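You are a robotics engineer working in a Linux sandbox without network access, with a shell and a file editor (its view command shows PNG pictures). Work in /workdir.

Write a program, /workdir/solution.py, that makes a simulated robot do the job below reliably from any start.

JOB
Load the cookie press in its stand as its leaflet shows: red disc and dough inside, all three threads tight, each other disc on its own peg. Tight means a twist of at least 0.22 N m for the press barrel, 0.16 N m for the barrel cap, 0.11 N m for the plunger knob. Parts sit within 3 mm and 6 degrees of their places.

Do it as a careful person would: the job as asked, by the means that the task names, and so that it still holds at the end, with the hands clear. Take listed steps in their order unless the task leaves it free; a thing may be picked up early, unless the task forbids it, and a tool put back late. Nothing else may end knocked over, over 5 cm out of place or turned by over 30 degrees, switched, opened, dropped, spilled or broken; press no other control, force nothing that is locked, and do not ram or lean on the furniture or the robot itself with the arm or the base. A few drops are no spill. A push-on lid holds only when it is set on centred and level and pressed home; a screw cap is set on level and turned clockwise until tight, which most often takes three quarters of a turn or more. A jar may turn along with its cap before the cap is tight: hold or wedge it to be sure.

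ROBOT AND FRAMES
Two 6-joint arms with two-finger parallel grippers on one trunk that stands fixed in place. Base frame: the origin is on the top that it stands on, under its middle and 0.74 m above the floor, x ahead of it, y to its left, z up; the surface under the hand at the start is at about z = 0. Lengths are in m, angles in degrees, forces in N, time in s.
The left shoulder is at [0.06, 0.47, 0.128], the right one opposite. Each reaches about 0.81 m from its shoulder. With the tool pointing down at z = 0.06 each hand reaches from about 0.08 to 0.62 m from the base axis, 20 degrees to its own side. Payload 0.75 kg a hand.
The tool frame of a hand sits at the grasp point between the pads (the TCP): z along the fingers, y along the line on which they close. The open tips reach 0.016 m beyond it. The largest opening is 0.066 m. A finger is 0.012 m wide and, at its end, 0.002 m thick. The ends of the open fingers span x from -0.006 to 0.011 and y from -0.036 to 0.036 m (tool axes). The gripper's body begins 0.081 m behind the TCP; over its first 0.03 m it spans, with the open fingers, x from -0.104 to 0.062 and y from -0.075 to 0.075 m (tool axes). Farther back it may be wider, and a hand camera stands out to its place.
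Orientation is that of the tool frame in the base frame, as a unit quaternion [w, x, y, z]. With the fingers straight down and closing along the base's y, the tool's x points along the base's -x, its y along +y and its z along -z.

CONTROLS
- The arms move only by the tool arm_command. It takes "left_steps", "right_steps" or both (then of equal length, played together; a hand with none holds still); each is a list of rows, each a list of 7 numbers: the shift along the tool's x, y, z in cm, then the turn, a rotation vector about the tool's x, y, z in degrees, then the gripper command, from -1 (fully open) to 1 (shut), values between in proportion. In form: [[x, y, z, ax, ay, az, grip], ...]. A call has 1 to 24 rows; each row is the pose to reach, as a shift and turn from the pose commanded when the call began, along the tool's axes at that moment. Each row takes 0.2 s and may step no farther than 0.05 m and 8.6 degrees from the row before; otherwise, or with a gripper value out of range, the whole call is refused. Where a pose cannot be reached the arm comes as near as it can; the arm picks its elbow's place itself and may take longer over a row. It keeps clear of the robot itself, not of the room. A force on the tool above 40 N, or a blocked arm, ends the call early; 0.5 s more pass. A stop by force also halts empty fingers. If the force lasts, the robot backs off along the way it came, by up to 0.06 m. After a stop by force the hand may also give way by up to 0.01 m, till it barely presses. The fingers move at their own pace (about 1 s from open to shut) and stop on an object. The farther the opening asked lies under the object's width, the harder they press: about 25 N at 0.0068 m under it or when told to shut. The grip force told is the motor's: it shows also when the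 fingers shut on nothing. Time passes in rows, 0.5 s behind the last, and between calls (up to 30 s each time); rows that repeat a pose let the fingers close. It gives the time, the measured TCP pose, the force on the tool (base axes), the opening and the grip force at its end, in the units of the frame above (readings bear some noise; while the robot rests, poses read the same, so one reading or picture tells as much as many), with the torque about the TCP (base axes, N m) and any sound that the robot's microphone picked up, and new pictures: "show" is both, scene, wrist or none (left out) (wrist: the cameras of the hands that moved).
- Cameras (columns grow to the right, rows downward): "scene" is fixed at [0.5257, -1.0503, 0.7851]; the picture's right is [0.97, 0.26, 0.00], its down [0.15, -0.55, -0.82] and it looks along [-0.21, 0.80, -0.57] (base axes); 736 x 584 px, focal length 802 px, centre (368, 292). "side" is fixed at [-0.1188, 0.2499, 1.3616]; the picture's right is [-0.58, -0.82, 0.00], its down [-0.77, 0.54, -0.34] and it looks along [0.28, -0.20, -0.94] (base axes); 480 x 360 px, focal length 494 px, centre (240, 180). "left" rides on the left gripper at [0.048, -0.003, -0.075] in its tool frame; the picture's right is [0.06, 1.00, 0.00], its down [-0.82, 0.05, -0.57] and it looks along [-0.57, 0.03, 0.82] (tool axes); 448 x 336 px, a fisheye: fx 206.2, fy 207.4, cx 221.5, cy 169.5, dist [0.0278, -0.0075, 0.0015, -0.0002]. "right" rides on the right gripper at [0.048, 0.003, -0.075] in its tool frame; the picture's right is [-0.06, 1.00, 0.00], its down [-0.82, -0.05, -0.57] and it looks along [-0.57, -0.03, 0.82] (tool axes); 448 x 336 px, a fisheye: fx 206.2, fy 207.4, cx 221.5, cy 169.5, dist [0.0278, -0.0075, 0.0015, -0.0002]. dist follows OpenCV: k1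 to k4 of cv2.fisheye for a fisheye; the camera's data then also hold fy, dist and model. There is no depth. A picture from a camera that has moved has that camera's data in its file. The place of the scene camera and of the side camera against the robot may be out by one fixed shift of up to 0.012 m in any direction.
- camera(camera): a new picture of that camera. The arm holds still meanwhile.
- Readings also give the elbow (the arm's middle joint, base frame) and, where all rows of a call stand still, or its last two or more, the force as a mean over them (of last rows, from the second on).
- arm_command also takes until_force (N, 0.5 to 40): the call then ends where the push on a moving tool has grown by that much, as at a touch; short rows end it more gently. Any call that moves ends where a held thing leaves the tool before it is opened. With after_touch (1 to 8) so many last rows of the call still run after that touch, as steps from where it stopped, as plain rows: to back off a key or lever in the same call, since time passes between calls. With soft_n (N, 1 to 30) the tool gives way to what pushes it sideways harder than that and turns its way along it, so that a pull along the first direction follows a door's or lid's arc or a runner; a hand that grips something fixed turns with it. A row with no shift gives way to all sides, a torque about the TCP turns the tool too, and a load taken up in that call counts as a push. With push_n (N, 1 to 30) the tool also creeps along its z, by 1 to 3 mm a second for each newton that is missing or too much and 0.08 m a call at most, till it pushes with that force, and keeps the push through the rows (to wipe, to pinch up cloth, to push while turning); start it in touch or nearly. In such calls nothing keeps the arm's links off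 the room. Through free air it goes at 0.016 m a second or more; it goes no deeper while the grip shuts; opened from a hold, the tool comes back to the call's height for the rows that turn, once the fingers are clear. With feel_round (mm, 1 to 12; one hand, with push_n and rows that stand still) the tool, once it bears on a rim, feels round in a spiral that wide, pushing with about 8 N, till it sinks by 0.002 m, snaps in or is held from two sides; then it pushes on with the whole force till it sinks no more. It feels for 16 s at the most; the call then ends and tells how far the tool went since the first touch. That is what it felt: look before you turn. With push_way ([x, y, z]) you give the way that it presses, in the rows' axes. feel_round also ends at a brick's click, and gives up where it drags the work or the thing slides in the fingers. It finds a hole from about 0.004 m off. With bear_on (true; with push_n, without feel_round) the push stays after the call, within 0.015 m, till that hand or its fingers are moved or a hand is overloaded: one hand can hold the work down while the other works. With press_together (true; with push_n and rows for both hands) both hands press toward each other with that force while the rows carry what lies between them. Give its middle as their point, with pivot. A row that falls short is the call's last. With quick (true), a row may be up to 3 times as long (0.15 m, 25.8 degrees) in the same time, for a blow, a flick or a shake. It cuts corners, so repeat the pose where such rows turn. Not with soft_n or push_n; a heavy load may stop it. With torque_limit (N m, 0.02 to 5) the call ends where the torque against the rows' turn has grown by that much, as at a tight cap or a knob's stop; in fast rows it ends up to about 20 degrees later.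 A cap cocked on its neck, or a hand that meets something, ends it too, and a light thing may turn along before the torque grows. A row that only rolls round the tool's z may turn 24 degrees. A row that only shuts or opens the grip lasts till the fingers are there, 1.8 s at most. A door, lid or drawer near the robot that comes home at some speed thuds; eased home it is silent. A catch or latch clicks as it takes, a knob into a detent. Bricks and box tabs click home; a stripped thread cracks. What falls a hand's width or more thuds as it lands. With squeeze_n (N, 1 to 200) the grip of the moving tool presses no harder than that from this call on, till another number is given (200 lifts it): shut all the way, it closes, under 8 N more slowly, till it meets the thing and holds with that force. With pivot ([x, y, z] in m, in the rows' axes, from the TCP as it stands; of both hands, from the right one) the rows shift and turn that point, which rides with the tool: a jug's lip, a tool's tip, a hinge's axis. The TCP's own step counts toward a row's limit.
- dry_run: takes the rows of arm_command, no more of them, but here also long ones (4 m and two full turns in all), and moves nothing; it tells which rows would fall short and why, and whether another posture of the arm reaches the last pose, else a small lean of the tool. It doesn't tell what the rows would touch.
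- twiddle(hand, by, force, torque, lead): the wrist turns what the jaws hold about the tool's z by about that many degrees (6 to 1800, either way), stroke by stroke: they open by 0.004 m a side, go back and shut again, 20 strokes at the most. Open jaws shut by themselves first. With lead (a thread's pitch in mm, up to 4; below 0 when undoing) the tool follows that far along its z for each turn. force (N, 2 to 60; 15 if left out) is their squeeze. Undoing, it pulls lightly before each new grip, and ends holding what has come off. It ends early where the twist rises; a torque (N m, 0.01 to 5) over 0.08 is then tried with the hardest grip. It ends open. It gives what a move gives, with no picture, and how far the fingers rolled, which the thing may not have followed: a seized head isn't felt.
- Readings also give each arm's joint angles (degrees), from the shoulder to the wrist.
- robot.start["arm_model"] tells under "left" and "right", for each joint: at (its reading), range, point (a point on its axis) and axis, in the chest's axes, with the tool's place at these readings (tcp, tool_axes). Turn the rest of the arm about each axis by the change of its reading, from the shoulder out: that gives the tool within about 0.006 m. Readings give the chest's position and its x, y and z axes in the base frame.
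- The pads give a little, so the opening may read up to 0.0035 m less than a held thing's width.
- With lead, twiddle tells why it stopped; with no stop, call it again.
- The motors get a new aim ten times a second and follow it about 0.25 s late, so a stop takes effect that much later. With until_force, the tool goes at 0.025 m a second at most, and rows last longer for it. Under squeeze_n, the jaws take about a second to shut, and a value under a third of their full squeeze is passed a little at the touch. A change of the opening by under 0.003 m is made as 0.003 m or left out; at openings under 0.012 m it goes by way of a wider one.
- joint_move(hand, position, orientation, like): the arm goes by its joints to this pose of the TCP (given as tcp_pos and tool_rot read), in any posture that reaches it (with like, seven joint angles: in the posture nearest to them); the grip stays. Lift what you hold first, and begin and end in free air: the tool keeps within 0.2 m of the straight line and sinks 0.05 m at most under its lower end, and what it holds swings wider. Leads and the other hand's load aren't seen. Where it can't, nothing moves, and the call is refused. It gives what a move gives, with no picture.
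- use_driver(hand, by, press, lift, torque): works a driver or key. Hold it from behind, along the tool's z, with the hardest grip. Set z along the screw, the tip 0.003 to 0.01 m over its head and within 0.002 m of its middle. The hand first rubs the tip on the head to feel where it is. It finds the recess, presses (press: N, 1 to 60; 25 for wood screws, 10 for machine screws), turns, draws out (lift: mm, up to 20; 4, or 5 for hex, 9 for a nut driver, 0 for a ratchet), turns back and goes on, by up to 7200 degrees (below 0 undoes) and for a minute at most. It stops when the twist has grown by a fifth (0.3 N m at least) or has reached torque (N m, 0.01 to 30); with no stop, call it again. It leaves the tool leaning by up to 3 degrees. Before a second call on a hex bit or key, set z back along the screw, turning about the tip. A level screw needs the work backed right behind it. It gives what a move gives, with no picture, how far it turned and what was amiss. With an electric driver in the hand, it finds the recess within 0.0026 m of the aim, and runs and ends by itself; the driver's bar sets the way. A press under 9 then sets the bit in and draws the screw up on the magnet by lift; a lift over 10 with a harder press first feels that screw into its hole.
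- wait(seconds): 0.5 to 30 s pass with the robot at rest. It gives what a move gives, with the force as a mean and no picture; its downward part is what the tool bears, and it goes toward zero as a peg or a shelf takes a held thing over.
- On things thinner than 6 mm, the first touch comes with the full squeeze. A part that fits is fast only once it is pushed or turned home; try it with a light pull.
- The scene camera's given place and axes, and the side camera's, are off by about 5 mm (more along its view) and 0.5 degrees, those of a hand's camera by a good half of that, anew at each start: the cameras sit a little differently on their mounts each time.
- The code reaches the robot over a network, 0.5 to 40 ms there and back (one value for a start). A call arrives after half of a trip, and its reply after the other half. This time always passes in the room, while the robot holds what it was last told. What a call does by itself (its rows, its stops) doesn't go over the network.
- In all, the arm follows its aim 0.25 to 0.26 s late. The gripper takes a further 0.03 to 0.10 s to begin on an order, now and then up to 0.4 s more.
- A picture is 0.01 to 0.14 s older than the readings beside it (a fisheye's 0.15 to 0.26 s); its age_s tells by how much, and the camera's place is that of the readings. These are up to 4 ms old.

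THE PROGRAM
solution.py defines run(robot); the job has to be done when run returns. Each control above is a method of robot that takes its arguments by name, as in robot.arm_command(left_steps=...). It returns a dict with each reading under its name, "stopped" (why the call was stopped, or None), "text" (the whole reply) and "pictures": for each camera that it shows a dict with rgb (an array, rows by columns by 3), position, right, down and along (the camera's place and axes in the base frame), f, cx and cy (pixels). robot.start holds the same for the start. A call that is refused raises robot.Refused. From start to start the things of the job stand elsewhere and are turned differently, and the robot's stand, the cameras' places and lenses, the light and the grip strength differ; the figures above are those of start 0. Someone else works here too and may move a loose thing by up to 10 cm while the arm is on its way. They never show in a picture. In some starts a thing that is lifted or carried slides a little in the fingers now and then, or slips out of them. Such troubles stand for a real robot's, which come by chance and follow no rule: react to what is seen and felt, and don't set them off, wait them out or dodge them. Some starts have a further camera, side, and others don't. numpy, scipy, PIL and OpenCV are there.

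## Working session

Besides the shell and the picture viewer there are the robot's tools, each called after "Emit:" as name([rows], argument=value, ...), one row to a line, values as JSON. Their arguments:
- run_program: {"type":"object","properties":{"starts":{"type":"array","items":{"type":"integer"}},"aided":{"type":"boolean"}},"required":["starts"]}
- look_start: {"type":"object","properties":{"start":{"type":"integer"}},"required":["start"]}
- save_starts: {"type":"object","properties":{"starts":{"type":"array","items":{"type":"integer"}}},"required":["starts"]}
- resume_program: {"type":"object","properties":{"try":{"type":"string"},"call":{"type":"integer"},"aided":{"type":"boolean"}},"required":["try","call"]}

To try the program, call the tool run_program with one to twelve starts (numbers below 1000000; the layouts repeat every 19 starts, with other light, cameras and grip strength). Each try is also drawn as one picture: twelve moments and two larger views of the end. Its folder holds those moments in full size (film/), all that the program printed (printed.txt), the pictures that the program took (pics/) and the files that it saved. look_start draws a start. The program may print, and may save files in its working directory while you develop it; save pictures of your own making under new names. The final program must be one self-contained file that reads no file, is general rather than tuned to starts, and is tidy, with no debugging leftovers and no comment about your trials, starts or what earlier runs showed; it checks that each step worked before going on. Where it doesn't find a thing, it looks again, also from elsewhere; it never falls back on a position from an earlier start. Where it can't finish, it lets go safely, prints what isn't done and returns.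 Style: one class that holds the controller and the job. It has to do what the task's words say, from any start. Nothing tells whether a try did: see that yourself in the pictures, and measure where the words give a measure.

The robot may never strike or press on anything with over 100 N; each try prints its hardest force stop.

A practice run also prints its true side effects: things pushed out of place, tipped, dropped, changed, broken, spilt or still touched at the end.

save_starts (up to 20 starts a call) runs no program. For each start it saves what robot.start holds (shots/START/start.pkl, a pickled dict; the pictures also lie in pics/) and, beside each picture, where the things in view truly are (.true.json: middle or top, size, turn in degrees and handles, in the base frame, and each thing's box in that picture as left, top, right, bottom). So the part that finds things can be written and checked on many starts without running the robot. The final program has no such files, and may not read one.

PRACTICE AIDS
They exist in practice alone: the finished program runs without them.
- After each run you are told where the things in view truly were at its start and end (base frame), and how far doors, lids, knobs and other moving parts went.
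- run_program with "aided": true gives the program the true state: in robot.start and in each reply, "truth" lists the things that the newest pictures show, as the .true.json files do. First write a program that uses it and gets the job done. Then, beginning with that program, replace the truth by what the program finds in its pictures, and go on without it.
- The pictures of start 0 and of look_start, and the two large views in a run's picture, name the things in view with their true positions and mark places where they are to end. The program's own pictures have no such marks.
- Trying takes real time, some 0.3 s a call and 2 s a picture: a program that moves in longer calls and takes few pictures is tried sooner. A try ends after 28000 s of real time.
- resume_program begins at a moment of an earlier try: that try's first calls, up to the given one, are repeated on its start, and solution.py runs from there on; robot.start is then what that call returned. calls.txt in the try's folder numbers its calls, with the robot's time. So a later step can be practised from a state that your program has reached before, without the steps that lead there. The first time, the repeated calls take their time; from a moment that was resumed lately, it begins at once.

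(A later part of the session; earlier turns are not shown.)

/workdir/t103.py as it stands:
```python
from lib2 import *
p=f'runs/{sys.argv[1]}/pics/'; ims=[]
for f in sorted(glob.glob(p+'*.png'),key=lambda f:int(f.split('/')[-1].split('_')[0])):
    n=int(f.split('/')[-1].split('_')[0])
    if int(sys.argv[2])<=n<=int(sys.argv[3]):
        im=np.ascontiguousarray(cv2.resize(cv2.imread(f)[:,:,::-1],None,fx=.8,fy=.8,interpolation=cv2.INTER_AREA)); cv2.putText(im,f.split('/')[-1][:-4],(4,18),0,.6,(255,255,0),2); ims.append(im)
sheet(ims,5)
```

Emit:
run_program(starts=[161,153,154,155,156,157,158,163,180,199], aided=true)

```text
start 161: the program ran to its end; ended at 1605 s after 1243 calls; force stops 0; side effects: none; picture: runs/096_start161/film.png
truly, at the start (base frame, m): press stand middle [0.308, -0.083, 0.028], turned -95.0 degrees; nose ring middle [0.163, -0.12, 0.01], turned -177.0 degrees; blue disc middle [0.246, -0.367, 0.016], turned -79.0 degrees; red disc middle [0.319, -0.353, 0.016], turned -79.0 degrees; green disc middle [0.391, -0.338, 0.016], turned -79.0 degrees; yellow disc middle [0.464, -0.324, 0.016], turned -79.0 degrees; chilled dough log middle [0.394, 0.237, 0.034], turned -84.0 degrees; press plunger middle [0.496, 0.046, 0.045], turned -8.0 degrees; press barrel middle [0.126, 0.003, 0.026], turned 122.0 degrees; barrel cap middle [0.531, 0.239, 0.009], turned -85.0 degrees; plunger knob middle [0.44, -0.025, 0.016], turned -101.0 degrees; ribbed drainer middle [0.355, -0.345, 0.007], turned -79.0 degrees; white saucer middle [0.394, 0.237, 0.007], turned -84.0 degrees; press leaflet middle [0.634, -0.03, 0.133], turned -90.0 degrees; sugar bee middle [0.305, -0.58, 0.038], turned 0.0 degrees; cake pillar middle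 [0.357, -0.58, 0.05], turned -90.0 degrees
truly, at the end (base frame, m): press stand middle [0.305, -0.077, 0.028], turned -94.0 degrees; nose ring middle [0.31, -0.009, 0.032], turned 157.0 degrees; blue disc middle [0.336, -0.09, 0.041], turned -142.0 degrees; red disc middle [0.309, -0.009, 0.028], turned -52.0 degrees; green disc middle [0.273, -0.087, 0.041], turned 112.0 degrees; yellow disc middle [0.299, -0.154, 0.041], turned -38.0 degrees; chilled dough log middle [0.309, -0.01, 0.061], turned -120.0 degrees; press plunger middle [0.309, -0.009, 0.136], turned 157.0 degrees; press barrel middle [0.31, -0.009, 0.081], turned 145.0 degrees; barrel cap middle [0.31, -0.009, 0.128], turned 45.0 degrees; plunger knob middle [0.309, -0.009, 0.185], turned 62.0 degrees; sugar bee middle [0.305, -0.58, 0.038], turned 0.0 degrees; sugar bee middle [0.253, -0.58, 0.038], turned 0.0 degrees; cake pillar middle [0.357, -0.58, 0.05], turned -90.0 degrees; ribbed drainer middle [0.355, -0.345, 0.007], turned -79.0 degrees; sugar bee middle [0.305, -0.635, 0.038], turned 0.0 degrees
The cookie press is loaded.
  TRUTH ring [-0.2  0.2] z22 t0 y157 | red [-0.1 -0.8] z25 t0 y-52 | barrel [-0.2  0.2] z31 t0 y145 | dough [ 0.9 -0.7] z31 t0 y-120 | plunger [-0.1 -0.8] z91 t0 y157 | cap [-0.2  0.2] z119 t0 y45 | knob [-0.1 -0.8] z169 t0 y62 | blue [-1.2 -0.2] z38 t0 y-142 | green [0.2 0.8] z38 t0 y112 | yellow [ 1.2 -0.6] z38 t0 y-38
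real 1958 calls 1241 t 1605.5

start 153: the program ran to its end; ended at 1603 s after 1228 calls; force stops 0; side effects: none; picture: runs/096_start153/film.png
truly, at the start (base frame, m): press stand middle [0.296, -0.085, 0.028], turned -144.0 degrees; nose ring middle [0.125, 0.127, 0.01], turned -96.0 degrees; blue disc middle [0.233, -0.29, 0.016], turned -97.0 degrees; red disc middle [0.306, -0.299, 0.016], turned -97.0 degrees; green disc middle [0.38, -0.308, 0.016], turned -97.0 degrees; yellow disc middle [0.453, -0.318, 0.016], turned -97.0 degrees; chilled dough log middle [0.228, 0.275, 0.034], turned -99.0 degrees; press plunger middle [0.484, -0.033, 0.045], turned 63.0 degrees; press barrel middle [0.449, 0.155, 0.026], turned 11.0 degrees; barrel cap middle [0.248, 0.104, 0.009], turned -51.0 degrees; plunger knob middle [0.489, -0.16, 0.016], turned -69.0 degrees; ribbed drainer middle [0.343, -0.304, 0.007], turned -97.0 degrees; white saucer middle [0.228, 0.275, 0.007], turned -99.0 degrees; press leaflet middle [0.634, -0.03, 0.133], turned -90.0 degrees
truly, at the end (base frame, m): press stand middle [0.301, -0.086, 0.028], turned -145.0 degrees; nose ring middle [0.356, -0.048, 0.032], turned -90.0 degrees; blue disc middle [0.309, -0.121, 0.041], turned 86.0 degrees; red disc middle [0.357, -0.048, 0.028], turned -71.0 degrees; green disc middle [0.273, -0.068, 0.041], turned 40.0 degrees; yellow disc middle [0.24, -0.129, 0.041], turned -49.0 degrees; chilled dough log middle [0.356, -0.05, 0.061], turned 63.0 degrees; press plunger middle [0.357, -0.048, 0.136], turned -101.0 degrees; press barrel middle [0.356, -0.048, 0.081], turned 125.0 degrees; barrel cap middle [0.356, -0.048, 0.128], turned 108.0 degrees; plunger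 knob middle [0.357, -0.048, 0.185], turned 137.0 degrees; sugar bee middle [0.305, -0.58, 0.038], turned 0.0 degrees; sugar bee middle [0.253, -0.58, 0.038], turned 0.0 degrees; cake pillar middle [0.357, -0.58, 0.05], turned -90.0 degrees; ribbed drainer middle [0.343, -0.304, 0.007], turned -97.0 degrees; white saucer middle [0.228, 0.275, 0.007], turned -99.0 degrees
The cookie press is loaded.
  TRUTH ring [1.2 0.4] z22 t0 y-90 | red [0.3 1. ] z25 t0 y-71 | barrel [1.2 0.4] z31 t0 y125 | dough [2.3 2.1] z31 t0 y63 | plunger [0.3 1. ] z91 t0 y-101 | cap [1.2 0.4] z119 t0 y108 | knob [0.3 1. ] z169 t0 y137 | blue [1.5 1.3] z38 t0 y86 | green [0.6 1.2] z38 t0 y40 | yellow [-1.4  0.2] z38 t0 y-49
real 1942 calls 1220 t 1603.1

start 154: the program ran to its end; ended at 1554 s after 1188 calls; force stops 0; side effects: none; picture: runs/096_start154/film.png
truly, at the start (base frame, m): press stand middle [0.312, 0.003, 0.028], turned -91.0 degrees; nose ring middle [0.168, -0.015, 0.01], turned -60.0 degrees; blue disc middle [0.245, -0.319, 0.016], turned -77.0 degrees; red disc middle [0.317, -0.303, 0.016], turned -77.0 degrees; green disc middle [0.389, -0.286, 0.016], turned -77.0 degrees; yellow disc middle [0.462, -0.269, 0.016], turned -77.0 degrees; chilled dough log middle [0.275, 0.29, 0.034], turned -90.0 degrees; press plunger middle [0.22, 0.41, 0.045], turned 17.0 degrees; press barrel middle [0.283, 0.188, 0.026], turned 44.0 degrees; barrel cap middle [0.168, 0.119, 0.009], turned 169.0 degrees; plunger knob middle [0.391, 0.309, 0.016], turned 86.0 degrees; ribbed drainer middle [0.353, -0.294, 0.007], turned -77.0 degrees; white saucer middle [0.275, 0.29, 0.007], turned -90.0 degrees; press leaflet middle [0.634, 0.02, 0.133], turned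 -90.0 degrees
truly, at the end (base frame, m): press stand middle [0.312, 0.002, 0.028], turned -91.0 degrees; nose ring middle [0.313, 0.07, 0.032], turned -60.0 degrees; blue disc middle [0.343, -0.011, 0.041], turned -153.0 degrees; red disc middle [0.313, 0.072, 0.028], turned -60.0 degrees; green disc middle [0.28, -0.009, 0.041], turned 104.0 degrees; yellow disc middle [0.309, -0.074, 0.041], turned -46.0 degrees; chilled dough log middle [0.311, 0.071, 0.061], turned -115.0 degrees; press plunger middle [0.313, 0.071, 0.136], turned 109.0 degrees; press barrel middle [0.313, 0.07, 0.081], turned -68.0 degrees; barrel cap middle [0.313, 0.07, 0.128], turned -1.0 degrees; plunger knob middle [0.313, 0.071, 0.185], turned -167.0 degrees; sugar bee middle [0.253, -0.53, 0.038], turned 0.0 degrees; sugar bee middle [0.305, -0.53, 0.038], turned 0.0 degrees; cake pillar middle [0.357, -0.53, 0.05], turned -90.0 degrees; sugar bee middle [0.253, -0.585, 0.038], turned 0.0 degrees; sugar bee middle [0.305, -0.585, 0.038], turned 0.0 degrees
Trying again: the barrel's thread did not catch, so its other end goes down.
The cookie press is loaded.
  TRUTH ring [-0.  -0.2] z22 t0 y-60 | red [-2.  -0.2] z25 t0 y-60 | barrel [-0.  -0.2] z31 t0 y-68 | dough [-1.  -2.2] z31 t0 y-115 | plunger [-1.  -0.2] z91 t0 y109 | cap [-0.  -0.2] z119 t0 y-1 | knob [-1.  -0.2] z169 t0 y-167 | blue [ 0.5 -0.8] z38 t0 y-153 | green [-0.4  0.2] z38 t0 y104 | yellow [ 0.  -1.7] z38 t0 y-46
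real 1997 calls 1179 t 1553.8

start 155: the program ran to its end; ended at 1601 s after 1233 calls; force stops 0; side effects: none; picture: runs/096_start155/film.png
truly, at the start (base frame, m): press stand middle [0.303, -0.02, 0.028], turned -92.0 degrees; nose ring middle [0.159, 0.016, 0.01], turned 44.0 degrees; blue disc middle [0.202, -0.26, 0.016], turned -97.0 degrees; red disc middle [0.276, -0.269, 0.016], turned -97.0 degrees; green disc middle [0.349, -0.278, 0.016], turned -97.0 degrees; yellow disc middle [0.423, -0.287, 0.016], turned -97.0 degrees; chilled dough log middle [0.212, 0.29, 0.034], turned -88.0 degrees; press plunger middle [0.37, 0.175, 0.045], turned 158.0 degrees; press barrel middle [0.479, 0.101, 0.026], turned -125.0 degrees; barrel cap middle [0.339, 0.345, 0.009], turned 74.0 degrees; plunger knob middle [0.43, -0.022, 0.016], turned 68.0 degrees; ribbed drainer middle [0.313, -0.274, 0.007], turned -97.0 degrees; white saucer middle [0.212, 0.29, 0.007], turned -88.0 degrees; press leaflet middle [0.634, 0.02, 0.133], turned -90.0 degrees; sugar bee middle [0.305, -0.53, 0.038], turned 0.0 degrees; sugar bee middle [0.253, -0.53, 0.038], turned 0.0 degrees
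truly, at the end (base frame, m): press stand middle [0.304, -0.024, 0.028], turned -93.0 degrees; nose ring middle [0.307, 0.043, 0.032], turned 44.0 degrees; blue disc middle [0.335, -0.037, 0.041], turned -145.0 degrees; red disc middle [0.307, 0.042, 0.028], turned -64.0 degrees; green disc middle [0.272, -0.035, 0.041], turned 95.0 degrees; yellow disc middle [0.3, -0.099, 0.041], turned -55.0 degrees; chilled dough log middle [0.305, 0.043, 0.061], turned -125.0 degrees; press plunger middle [0.306, 0.044, 0.136], turned -62.0 degrees; press barrel middle [0.307, 0.043, 0.081], turned -68.0 degrees; barrel cap middle [0.307, 0.043, 0.128], turned -144.0 degrees; plunger knob middle [0.306, 0.044, 0.185], turned -118.0 degrees; sugar bee middle [0.305, -0.53, 0.038], turned 0.0 degrees; sugar bee middle [0.253, -0.53, 0.038], turned 0.0 degrees; cake pillar middle [0.357, -0.53, 0.05], turned -90.0 degrees; sugar bee middle [0.305, -0.585, 0.038], turned 0.0 degrees; sugar bee middle [0.253, -0.585, 0.038], turned 0.0 degrees
Trying again: the barrel's thread did not catch, so its other end goes down.
The cookie press is loaded.
  TRUTH ring [ 0.9 -0.5] z22 t0 y44 | red [ 1.9 -0.5] z25 t0 y-64 | barrel [ 0.9 -0.5] z31 t0 y-68 | dough [ 1.  -2.5] z31 t0 y-125 | plunger [-0.  -1.6] z91 t0 y-62 | cap [ 0.9 -0.5] z119 t0 y-144 | knob [-0.  -1.6] z169 t0 y-118 | blue [-0.6 -0.4] z38 t0 y-145 | green [0.7 0.6] z38 t0 y95 | yellow [-0.9 -0.1] z38 t0 y-55
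real 1946 calls 1228 t 1600.9

start 156: the program ran to its end; ended at 1540 s after 1148 calls; force stops 0; side effects: none; picture: runs/096_start156/film.png
truly, at the start (base frame, m): press stand middle [0.31, 0.03, 0.028], turned -90.0 degrees; nose ring middle [0.139, 0.027, 0.01], turned -38.0 degrees; blue disc middle [0.226, -0.264, 0.016], turned -82.0 degrees; red disc middle [0.299, -0.254, 0.016], turned -82.0 degrees; green disc middle [0.372, -0.244, 0.016], turned -82.0 degrees; yellow disc middle [0.446, -0.234, 0.016], turned -82.0 degrees; chilled dough log middle [0.298, 0.379, 0.034], turned -55.0 degrees; press plunger middle [0.428, -0.031, 0.045], turned 177.0 degrees; press barrel middle [0.465, 0.359, 0.026], turned 113.0 degrees; barrel cap middle [0.292, 0.252, 0.009], turned 76.0 degrees; plunger knob middle [0.108, 0.221, 0.016], turned -19.0 degrees; ribbed drainer middle [0.336, -0.249, 0.007], turned -82.0 degrees; press leaflet middle [0.604, 0.065, 0.133], turned -87.0 degrees; white saucer middle [0.298, 0.379, 0.007], turned -55.0 degrees; cake pillar middle [0.357, -0.48, 0.05], turned -90.0 degrees; sugar bee middle [0.305, -0.48, 0.038], turned 0.0 degrees
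truly, at the end (base frame, m): press stand middle [0.314, 0.025, 0.028], turned -91.0 degrees; nose ring middle [0.314, 0.093, 0.032], turned -19.0 degrees; blue disc middle [0.347, 0.014, 0.041], turned -143.0 degrees; red disc middle [0.314, 0.092, 0.028], turned -32.0 degrees; green disc middle [0.282, 0.013, 0.041], turned 97.0 degrees; yellow disc middle [0.312, -0.051, 0.041], turned -53.0 degrees; chilled dough log middle [0.312, 0.094, 0.061], turned -107.0 degrees; press plunger middle [0.314, 0.094, 0.136], turned -35.0 degrees; press barrel middle [0.314, 0.093, 0.081], turned -70.0 degrees; barrel cap middle [0.314, 0.093, 0.128], turned -113.0 degrees; plunger knob middle [0.314, 0.094, 0.185], turned -50.0 degrees; sugar bee middle [0.253, -0.48, 0.038], turned 0.0 degrees; sugar bee middle [0.305, -0.48, 0.038], turned 0.0 degrees; cake pillar middle [0.357, -0.48, 0.05], turned -90.0 degrees; sugar bee middle [0.253, -0.535, 0.038], turned 0.0 degrees; sugar bee middle [0.305, -0.535, 0.038], turned 0.0 degrees
Trying again: the barrel's thread did not catch, so its other end goes down.
The cookie press is loaded.
  TRUTH ring [ 0.  -1.2] z22 t0 y-19 | red [ 1.  -1.2] z25 t0 y-32 | barrel [ 0.  -1.2] z31 t0 y-70 | dough [-1.  -3.2] z31 t0 y-107 | plunger [-1.  -1.2] z91 t0 y-35 | cap [ 0.  -1.2] z119 t0 y-113 | knob [-1.  -1.2] z169 t0 y-50 | blue [-1.6  1.2] z38 t0 y-143 | green [0.6 0.2] z38 t0 y97 | yellow [ 0.  -0.7] z38 t0 y-53
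real 1918 calls 1144 t 1540.4

start 157: the program ran to its end; ended at 1570 s after 1188 calls; force stops 0; side effects: none; picture: runs/096_start157/film.png
truly, at the start (base frame, m): press stand middle [0.297, -0.053, 0.028], turned -95.0 degrees; nose ring middle [0.449, 0.263, 0.01], turned -160.0 degrees; blue disc middle [0.212, -0.289, 0.016], turned -89.0 degrees; red disc middle [0.286, -0.287, 0.016], turned -89.0 degrees; green disc middle [0.36, -0.286, 0.016], turned -89.0 degrees; yellow disc middle [0.434, -0.284, 0.016], turned -89.0 degrees; chilled dough log middle [0.232, 0.307, 0.034], turned -70.0 degrees; press plunger middle [0.367, 0.381, 0.045], turned -3.0 degrees; press barrel middle [0.127, 0.042, 0.026], turned -98.0 degrees; barrel cap middle [0.438, -0.09, 0.009], turned -146.0 degrees; plunger knob middle [0.428, 0.092, 0.016], turned 14.0 degrees; ribbed drainer middle [0.323, -0.287, 0.007], turned -89.0 degrees; white saucer middle [0.232, 0.307, 0.007], turned -70.0 degrees; press leaflet middle [0.612, 0.063, 0.133], turned -89.0 degrees; cake pillar middle [0.357, -0.53, 0.05], turned -90.0 degrees; sugar bee middle [0.305, -0.53, 0.038], turned 0.0 degrees
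truly, at the end (base frame, m): press stand middle [0.293, -0.06, 0.028], turned -94.0 degrees; nose ring middle [0.297, 0.009, 0.032], turned 148.0 degrees; blue disc middle [0.324, -0.073, 0.041], turned -153.0 degrees; red disc middle [0.296, 0.009, 0.028], turned -76.0 degrees; green disc middle [0.261, -0.07, 0.041], turned 87.0 degrees; yellow disc middle [0.287, -0.136, 0.041], turned -62.0 degrees; chilled dough log middle [0.299, 0.009, 0.061], turned -68.0 degrees; press plunger middle [0.297, 0.009, 0.136], turned 114.0 degrees; press barrel middle [0.297, 0.009, 0.081], turned -79.0 degrees; barrel cap middle [0.297, 0.009, 0.128], turned 23.0 degrees; plunger knob middle [0.297, 0.009, 0.185], turned 162.0 degrees; sugar bee middle [0.305, -0.53, 0.038], turned 0.0 degrees; sugar bee middle [0.253, -0.53, 0.038], turned 0.0 degrees; cake pillar middle [0.357, -0.53, 0.05], turned -90.0 degrees; sugar bee middle [0.305, -0.585, 0.038], turned 0.0 degrees; sugar bee middle [0.253, -0.585, 0.038], turned 0.0 degrees
The cookie press is loaded.
  TRUTH ring [-1.1 -0.8] z22 t0 y148 | red [-1.  -1.8] z25 t0 y-76 | barrel [-1.1 -0.8] z31 t0 y-79 | dough [-1.3  1.2] z31 t0 y-68 | plunger [-1.1 -0.8] z91 t0 y114 | cap [-1.1 -0.8] z119 t0 y23 | knob [-1.1 -0.8] z169 t0 y162 | blue [-1.2 -0.2] z38 t0 y-153 | green [0.2 0.8] z38 t0 y87 | yellow [ 0.2 -0.7] z38 t0 y-62
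real 1921 calls 1187 t 1570.1

start 158: the program ran to its end; ended at 586 s after 616 calls; force stops 0; side effects: none; picture: runs/096_start158/film.png
truly, at the start (base frame, m): press stand middle [0.321, -0.058, 0.028], turned 16.0 degrees; nose ring middle [0.04, 0.137, 0.01], turned 18.0 degrees; blue disc middle [0.088, -0.23, 0.016], turned -97.0 degrees; red disc middle [0.161, -0.239, 0.016], turned -97.0 degrees; green disc middle [0.235, -0.248, 0.016], turned -97.0 degrees; yellow disc middle [0.308, -0.256, 0.016], turned -97.0 degrees; chilled dough log middle [0.241, 0.235, 0.034], turned -85.0 degrees; press plunger middle [0.418, 0.242, 0.045], turned -28.0 degrees; press barrel middle [0.222, 0.378, 0.026], turned -125.0 degrees; barrel cap middle [0.381, 0.114, 0.009], turned -34.0 degrees; plunger knob middle [0.113, -0.035, 0.016], turned -75.0 degrees; white saucer middle [0.241, 0.235, 0.007], turned -85.0 degrees; ribbed drainer middle [0.198, -0.243, 0.007], turned -97.0 degrees; press leaflet middle [0.576, -0.017, 0.133], turned -90.0 degrees
truly, at the end (base frame, m): press stand middle [0.321, -0.058, 0.028], turned 16.0 degrees; nose ring middle [0.04, 0.137, 0.01], turned 18.0 degrees; blue disc middle [0.088, -0.23, 0.016], turned -97.0 degrees; red disc middle [0.161, -0.239, 0.016], turned -97.0 degrees; green disc middle [0.235, -0.248, 0.016], turned -97.0 degrees; yellow disc middle [0.308, -0.256, 0.016], turned -97.0 degrees; chilled dough log middle [0.241, 0.235, 0.034], turned -85.0 degrees; press plunger middle [0.418, 0.242, 0.045], turned -28.0 degrees; press barrel middle [0.222, 0.378, 0.026], turned -125.0 degrees; barrel cap middle [0.381, 0.114, 0.009], turned -34.0 degrees; plunger knob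 middle [0.113, -0.035, 0.016], turned -75.0 degrees; cake pillar middle [0.307, -0.58, 0.05], turned -90.0 degrees; sugar bee middle [0.255, -0.58, 0.038], turned 0.0 degrees; sugar bee middle [0.203, -0.58, 0.038], turned 0.0 degrees; cake pillar middle [0.307, -0.635, 0.05], turned -90.0 degrees; sugar bee middle [0.255, -0.635, 0.038], turned 0.0 degrees
Trying again: the stand is not to be seen.
Trying again: the stand is not to be seen.
Trying again: the stand is not to be seen.
Trying again: the stand is not to be seen.
Trying again: the stand is not to be seen.
Trying again: the stand is not to be seen.
Trying again: the stand is not to be seen.
Giving up: the stand is not to be seen.
Not done: put the ring part, put the red part, put the barrel part, screw the barrel part, put the dough part, put the plunger part, put the cap part,
  TRUTH 
real 670 calls 616 t 586.4

start 163: the program ran to its end; ended at 1641 s after 1231 calls; force stops 0; side effects: none; picture: runs/096_start163/film.png
truly, at the start (base frame, m): press stand middle [0.291, -0.025, 0.028], turned -90.0 degrees; nose ring middle [0.11, 0.094, 0.01], turned 129.0 degrees; blue disc middle [0.331, -0.27, 0.016], turned -86.0 degrees; red disc middle [0.405, -0.264, 0.016], turned -86.0 degrees; green disc middle [0.479, -0.259, 0.016], turned -86.0 degrees; yellow disc middle [0.553, -0.253, 0.016], turned -86.0 degrees; chilled dough log middle [0.177, 0.259, 0.034], turned -91.0 degrees; press plunger middle [0.417, 0.217, 0.045], turned -175.0 degrees; press barrel middle [0.58, 0.308, 0.026], turned -4.0 degrees; barrel cap middle [0.446, 0.101, 0.009], turned -70.0 degrees; plunger knob middle [0.443, -0.114, 0.016], turned 74.0 degrees; white saucer middle [0.177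, 0.259, 0.007], turned -91.0 degrees; ribbed drainer middle [0.442, -0.262, 0.007], turned -86.0 degrees; press leaflet middle [0.626, 0.013, 0.133], turned -92.0 degrees; sugar bee middle [0.305, -0.53, 0.038], turned 0.0 degrees; cake pillar middle [0.357, -0.53, 0.05], turned -90.0 degrees
truly, at the end (base frame, m): press stand middle [0.29, -0.027, 0.028], turned -89.0 degrees; nose ring middle [0.288, 0.042, 0.032], turned 135.0 degrees; blue disc middle [0.321, -0.038, 0.041], turned 141.0 degrees; red disc middle [0.289, 0.043, 0.028], turned -79.0 degrees; green disc middle [0.258, -0.039, 0.041], turned 96.0 degrees; yellow disc middle [0.29, -0.104, 0.041], turned -40.0 degrees; chilled dough log middle [0.287, 0.04, 0.061], turned -105.0 degrees; press plunger middle [0.288, 0.042, 0.136], turned -46.0 degrees; press barrel middle [0.288, 0.042, 0.081], turned -67.0 degrees; barrel cap middle [0.288, 0.042, 0.128], turned 93.0 degrees; plunger knob middle [0.288, 0.042, 0.185], turned -103.0 degrees; sugar bee middle [0.253, -0.53, 0.038], turned 0.0 degrees; sugar bee middle [0.305, -0.53, 0.038], turned 0.0 degrees; cake pillar middle [0.357, -0.53, 0.05], turned -90.0 degrees; sugar bee middle [0.253, -0.585, 0.038], turned 0.0 degrees; sugar bee middle [0.305, -0.585, 0.038], turned 0.0 degrees
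Trying again: the barrel's thread did not catch, so its other end goes down.
Trying again: the blue part slipped from the fingers.
The cookie press is loaded.
  TRUTH ring [-1.  -0.8] z22 t0 y135 | red [-2.   0.2] z25 t0 y-79 | barrel [-1.  -0.8] z31 t0 y-67 | dough [ 1.  -1.8] z31 t0 y-105 | plunger [-1.  -0.8] z91 t0 y-46 | cap [-1.  -0.8] z119 t0 y93 | knob [-1.  -0.8] z169 t0 y-103 | blue [-0.5 -1.2] z38 t0 y141 | green [-0.6 -0.2] z38 t0 y96 | yellow [ 1.  -1.3] z38 t0 y-40
real 2032 calls 1227 t 1641.4

start 180: the program ran to its end; ended at 1615 s after 1231 calls; force stops 0; side effects: none; picture: runs/096_start180/film.png
truly, at the start (base frame, m): press stand middle [0.308, -0.083, 0.028], turned -95.0 degrees; nose ring middle [0.163, -0.12, 0.01], turned -177.0 degrees; blue disc middle [0.246, -0.367, 0.016], turned -79.0 degrees; red disc middle [0.319, -0.353, 0.016], turned -79.0 degrees; green disc middle [0.391, -0.338, 0.016], turned -79.0 degrees; yellow disc middle [0.464, -0.324, 0.016], turned -79.0 degrees; chilled dough log middle [0.394, 0.237, 0.034], turned -84.0 degrees; press plunger middle [0.496, 0.046, 0.045], turned -8.0 degrees; press barrel middle [0.126, 0.003, 0.026], turned 122.0 degrees; barrel cap middle [0.53, 0.239, 0.009], turned -85.0 degrees; plunger knob middle [0.44, -0.025, 0.016], turned -101.0 degrees; white saucer middle [0.394, 0.237, 0.007], turned -84.0 degrees; ribbed drainer middle [0.355, -0.345, 0.007], turned -79.0 degrees; press leaflet middle [0.634, -0.03, 0.133], turned -90.0 degrees; sugar bee middle [0.305, -0.58, 0.038], turned 0.0 degrees; cake pillar middle [0.357, -0.58, 0.05], turned -90.0 degrees
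truly, at the end (base frame, m): press stand middle [0.309, -0.081, 0.028], turned -95.0 degrees; nose ring middle [0.314, -0.014, 0.032], turned 150.0 degrees; blue disc middle [0.34, -0.095, 0.041], turned -143.0 degrees; red disc middle [0.314, -0.015, 0.028], turned -52.0 degrees; green disc middle [0.278, -0.09, 0.041], turned 111.0 degrees; yellow disc middle [0.302, -0.158, 0.041], turned -39.0 degrees; chilled dough log middle [0.314, -0.012, 0.061], turned -138.0 degrees; press plunger middle [0.314, -0.014, 0.136], turned 137.0 degrees; press barrel middle [0.314, -0.014, 0.081], turned -86.0 degrees; barrel cap middle [0.314, -0.014, 0.128], turned 40.0 degrees; plunger knob middle [0.314, -0.014, 0.185], turned 91.0 degrees; sugar bee middle [0.305, -0.58, 0.038], turned 0.0 degrees; sugar bee middle [0.253, -0.58, 0.038], turned 0.0 degrees; cake pillar middle [0.357, -0.58, 0.05], turned -90.0 degrees; ribbed drainer middle [0.355, -0.345, 0.007], turned -79.0 degrees; sugar bee middle [0.305, -0.635, 0.038], turned 0.0 degrees
Trying again: the barrel's thread did not catch, so its other end goes down.
The cookie press is loaded.
  TRUTH ring [ 0.8 -0.9] z22 t0 y150 | red [ 1.8 -0.8] z25 t0 y-52 | barrel [ 0.8 -0.9] z31 t0 y-86 | dough [-1.2 -1. ] z31 t0 y-138 | plunger [ 0.8 -0.9] z91 t0 y137 | cap [ 0.8 -0.9] z119 t0 y40 | knob [ 0.8 -0.9] z169 t0 y91 | blue [-0.8  0.1] z38 t0 y-143 | green [-0.3  1.9] z38 t0 y111 | yellow [ 1.3 -0.3] z38 t0 y-39
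real 2017 calls 1227 t 1615.1

start 199: the program ran to its end; ended at 1612 s after 1247 calls; force stops 0; side effects: none; picture: runs/096_start199/film.png
truly, at the start (base frame, m): press stand middle [0.308, -0.083, 0.028], turned -95.0 degrees; nose ring middle [0.163, -0.12, 0.01], turned -177.0 degrees; blue disc middle [0.246, -0.367, 0.016], turned -79.0 degrees; red disc middle [0.319, -0.353, 0.016], turned -79.0 degrees; green disc middle [0.391, -0.338, 0.016], turned -79.0 degrees; yellow disc middle [0.464, -0.324, 0.016], turned -79.0 degrees; chilled dough log middle [0.394, 0.237, 0.034], turned -84.0 degrees; press plunger middle [0.496, 0.046, 0.045], turned -8.0 degrees; press barrel middle [0.126, 0.003, 0.026], turned 122.0 degrees; barrel cap middle [0.53, 0.239, 0.009], turned -85.0 degrees; plunger knob middle [0.44, -0.025, 0.016], turned -101.0 degrees; ribbed drainer middle [0.355, -0.345, 0.007], turned -79.0 degrees; white saucer middle [0.394, 0.237, 0.007], turned -84.0 degrees; press leaflet middle [0.634, -0.03, 0.133], turned -90.0 degrees; sugar bee middle [0.305, -0.58, 0.038], turned 0.0 degrees; sugar bee middle [0.253, -0.58, 0.038], turned 0.0 degrees
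truly, at the end (base frame, m): press stand middle [0.307, -0.08, 0.028], turned -94.0 degrees; nose ring middle [0.311, -0.013, 0.032], turned 155.0 degrees; blue disc middle [0.337, -0.093, 0.041], turned -143.0 degrees; red disc middle [0.311, -0.014, 0.028], turned -55.0 degrees; green disc middle [0.275, -0.09, 0.041], turned 112.0 degrees; yellow disc middle [0.3, -0.156, 0.041], turned -37.0 degrees; chilled dough log middle [0.31, -0.011, 0.061], turned -136.0 degrees; press plunger middle [0.311, -0.013, 0.136], turned 148.0 degrees; press barrel middle [0.311, -0.013, 0.081], turned -84.0 degrees; barrel cap middle [0.311, -0.013, 0.128], turned 41.0 degrees; plunger knob middle [0.311, -0.013, 0.185], turned 55.0 degrees; sugar bee middle [0.305, -0.58, 0.038], turned 0.0 degrees; sugar bee middle [0.253, -0.58, 0.038], turned 0.0 degrees; cake pillar middle [0.357, -0.58, 0.05], turned -90.0 degrees; ribbed drainer middle [0.355, -0.345, 0.007], turned -79.0 degrees; sugar bee middle [0.305, -0.635, 0.038], turned 0.0 degrees
Trying again: the barrel's thread did not catch, so its other end goes down.
The cookie press is loaded.
  TRUTH ring [ 0.9 -0.7] z22 t0 y155 | red [ 1.9 -0.6] z25 t0 y-55 | barrel [ 0.9 -0.7] z31 t0 y-84 | dough [-1.  -1.8] z31 t0 y-136 | plunger [ 0.9 -0.7] z91 t0 y148 | cap [ 0.9 -0.7] z119 t0 y41 | knob [ 0.9 -0.7] z169 t0 y55 | blue [-1.1 -1.2] z38 t0 y-143 | green [0.2 0.8] z38 t0 y112 | yellow [ 0.3 -1.7] z38 t0 y-37
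real 1958 calls 1243 t 1612.0
```

```bash
cd /workdir; head -20 runs/096_start158/log.txt | cut -c1-200; ls runs/096_start158/pics | grep png | sort -n | head -60 | tr '\n' ' '; python3 t103.py 096_start158 0 85
```

```text
Trying again: the stand is not to be seen.
   REVIEW []
Trying again: the stand is not to be seen.
   REVIEW []
Trying again: the stand is not to be seen.
   REVIEW []
Trying again: the stand is not to be seen.
   REVIEW []
Trying again: the stand is not to be seen.
   REVIEW []
Trying again: the stand is not to be seen.
   REVIEW []
Trying again: the stand is not to be seen.
   REVIEW []
Giving up: the stand is not to be seen.
Not done: put the ring part, put the red part, put the barrel part, screw the barrel part, put the dough part, put the plunger part, put the cap part, screw the cap part, put the knob part, screw the 
  TRUTH 
000_left.png 000_right.png 000_scene.png 000_side.png 004_left.png 008_left.png 011_left.png 015_left.png 018_left.png 022_left.png 025_left.png 029_left.png 032_left.png 036_left.png 039_left.png 044_right.png 048_right.png 051_right.png 054_right.png 058_right.png 061_right.png 065_right.png 068_right.png 072_right.png 075_right.png 079_right.png 082_right.png 086_right.png 093_left.png 097_left.png 100_left.png 104_left.png 107_left.png 111_left.png 114_left.png 118_left.png 121_left.png 125_left.png 128_left.png 133_right.png 136_right.png 140_right.png 143_right.png 147_right.png 150_right.png 153_right.png 157_right.png 160_right.png 163_right.png 167_right.png 170_right.png 173_right.png 177_right.png 184_left.png 187_left.png 190_left.png 194_left.png 197_left.png 200_left.png 204_left.png 
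```

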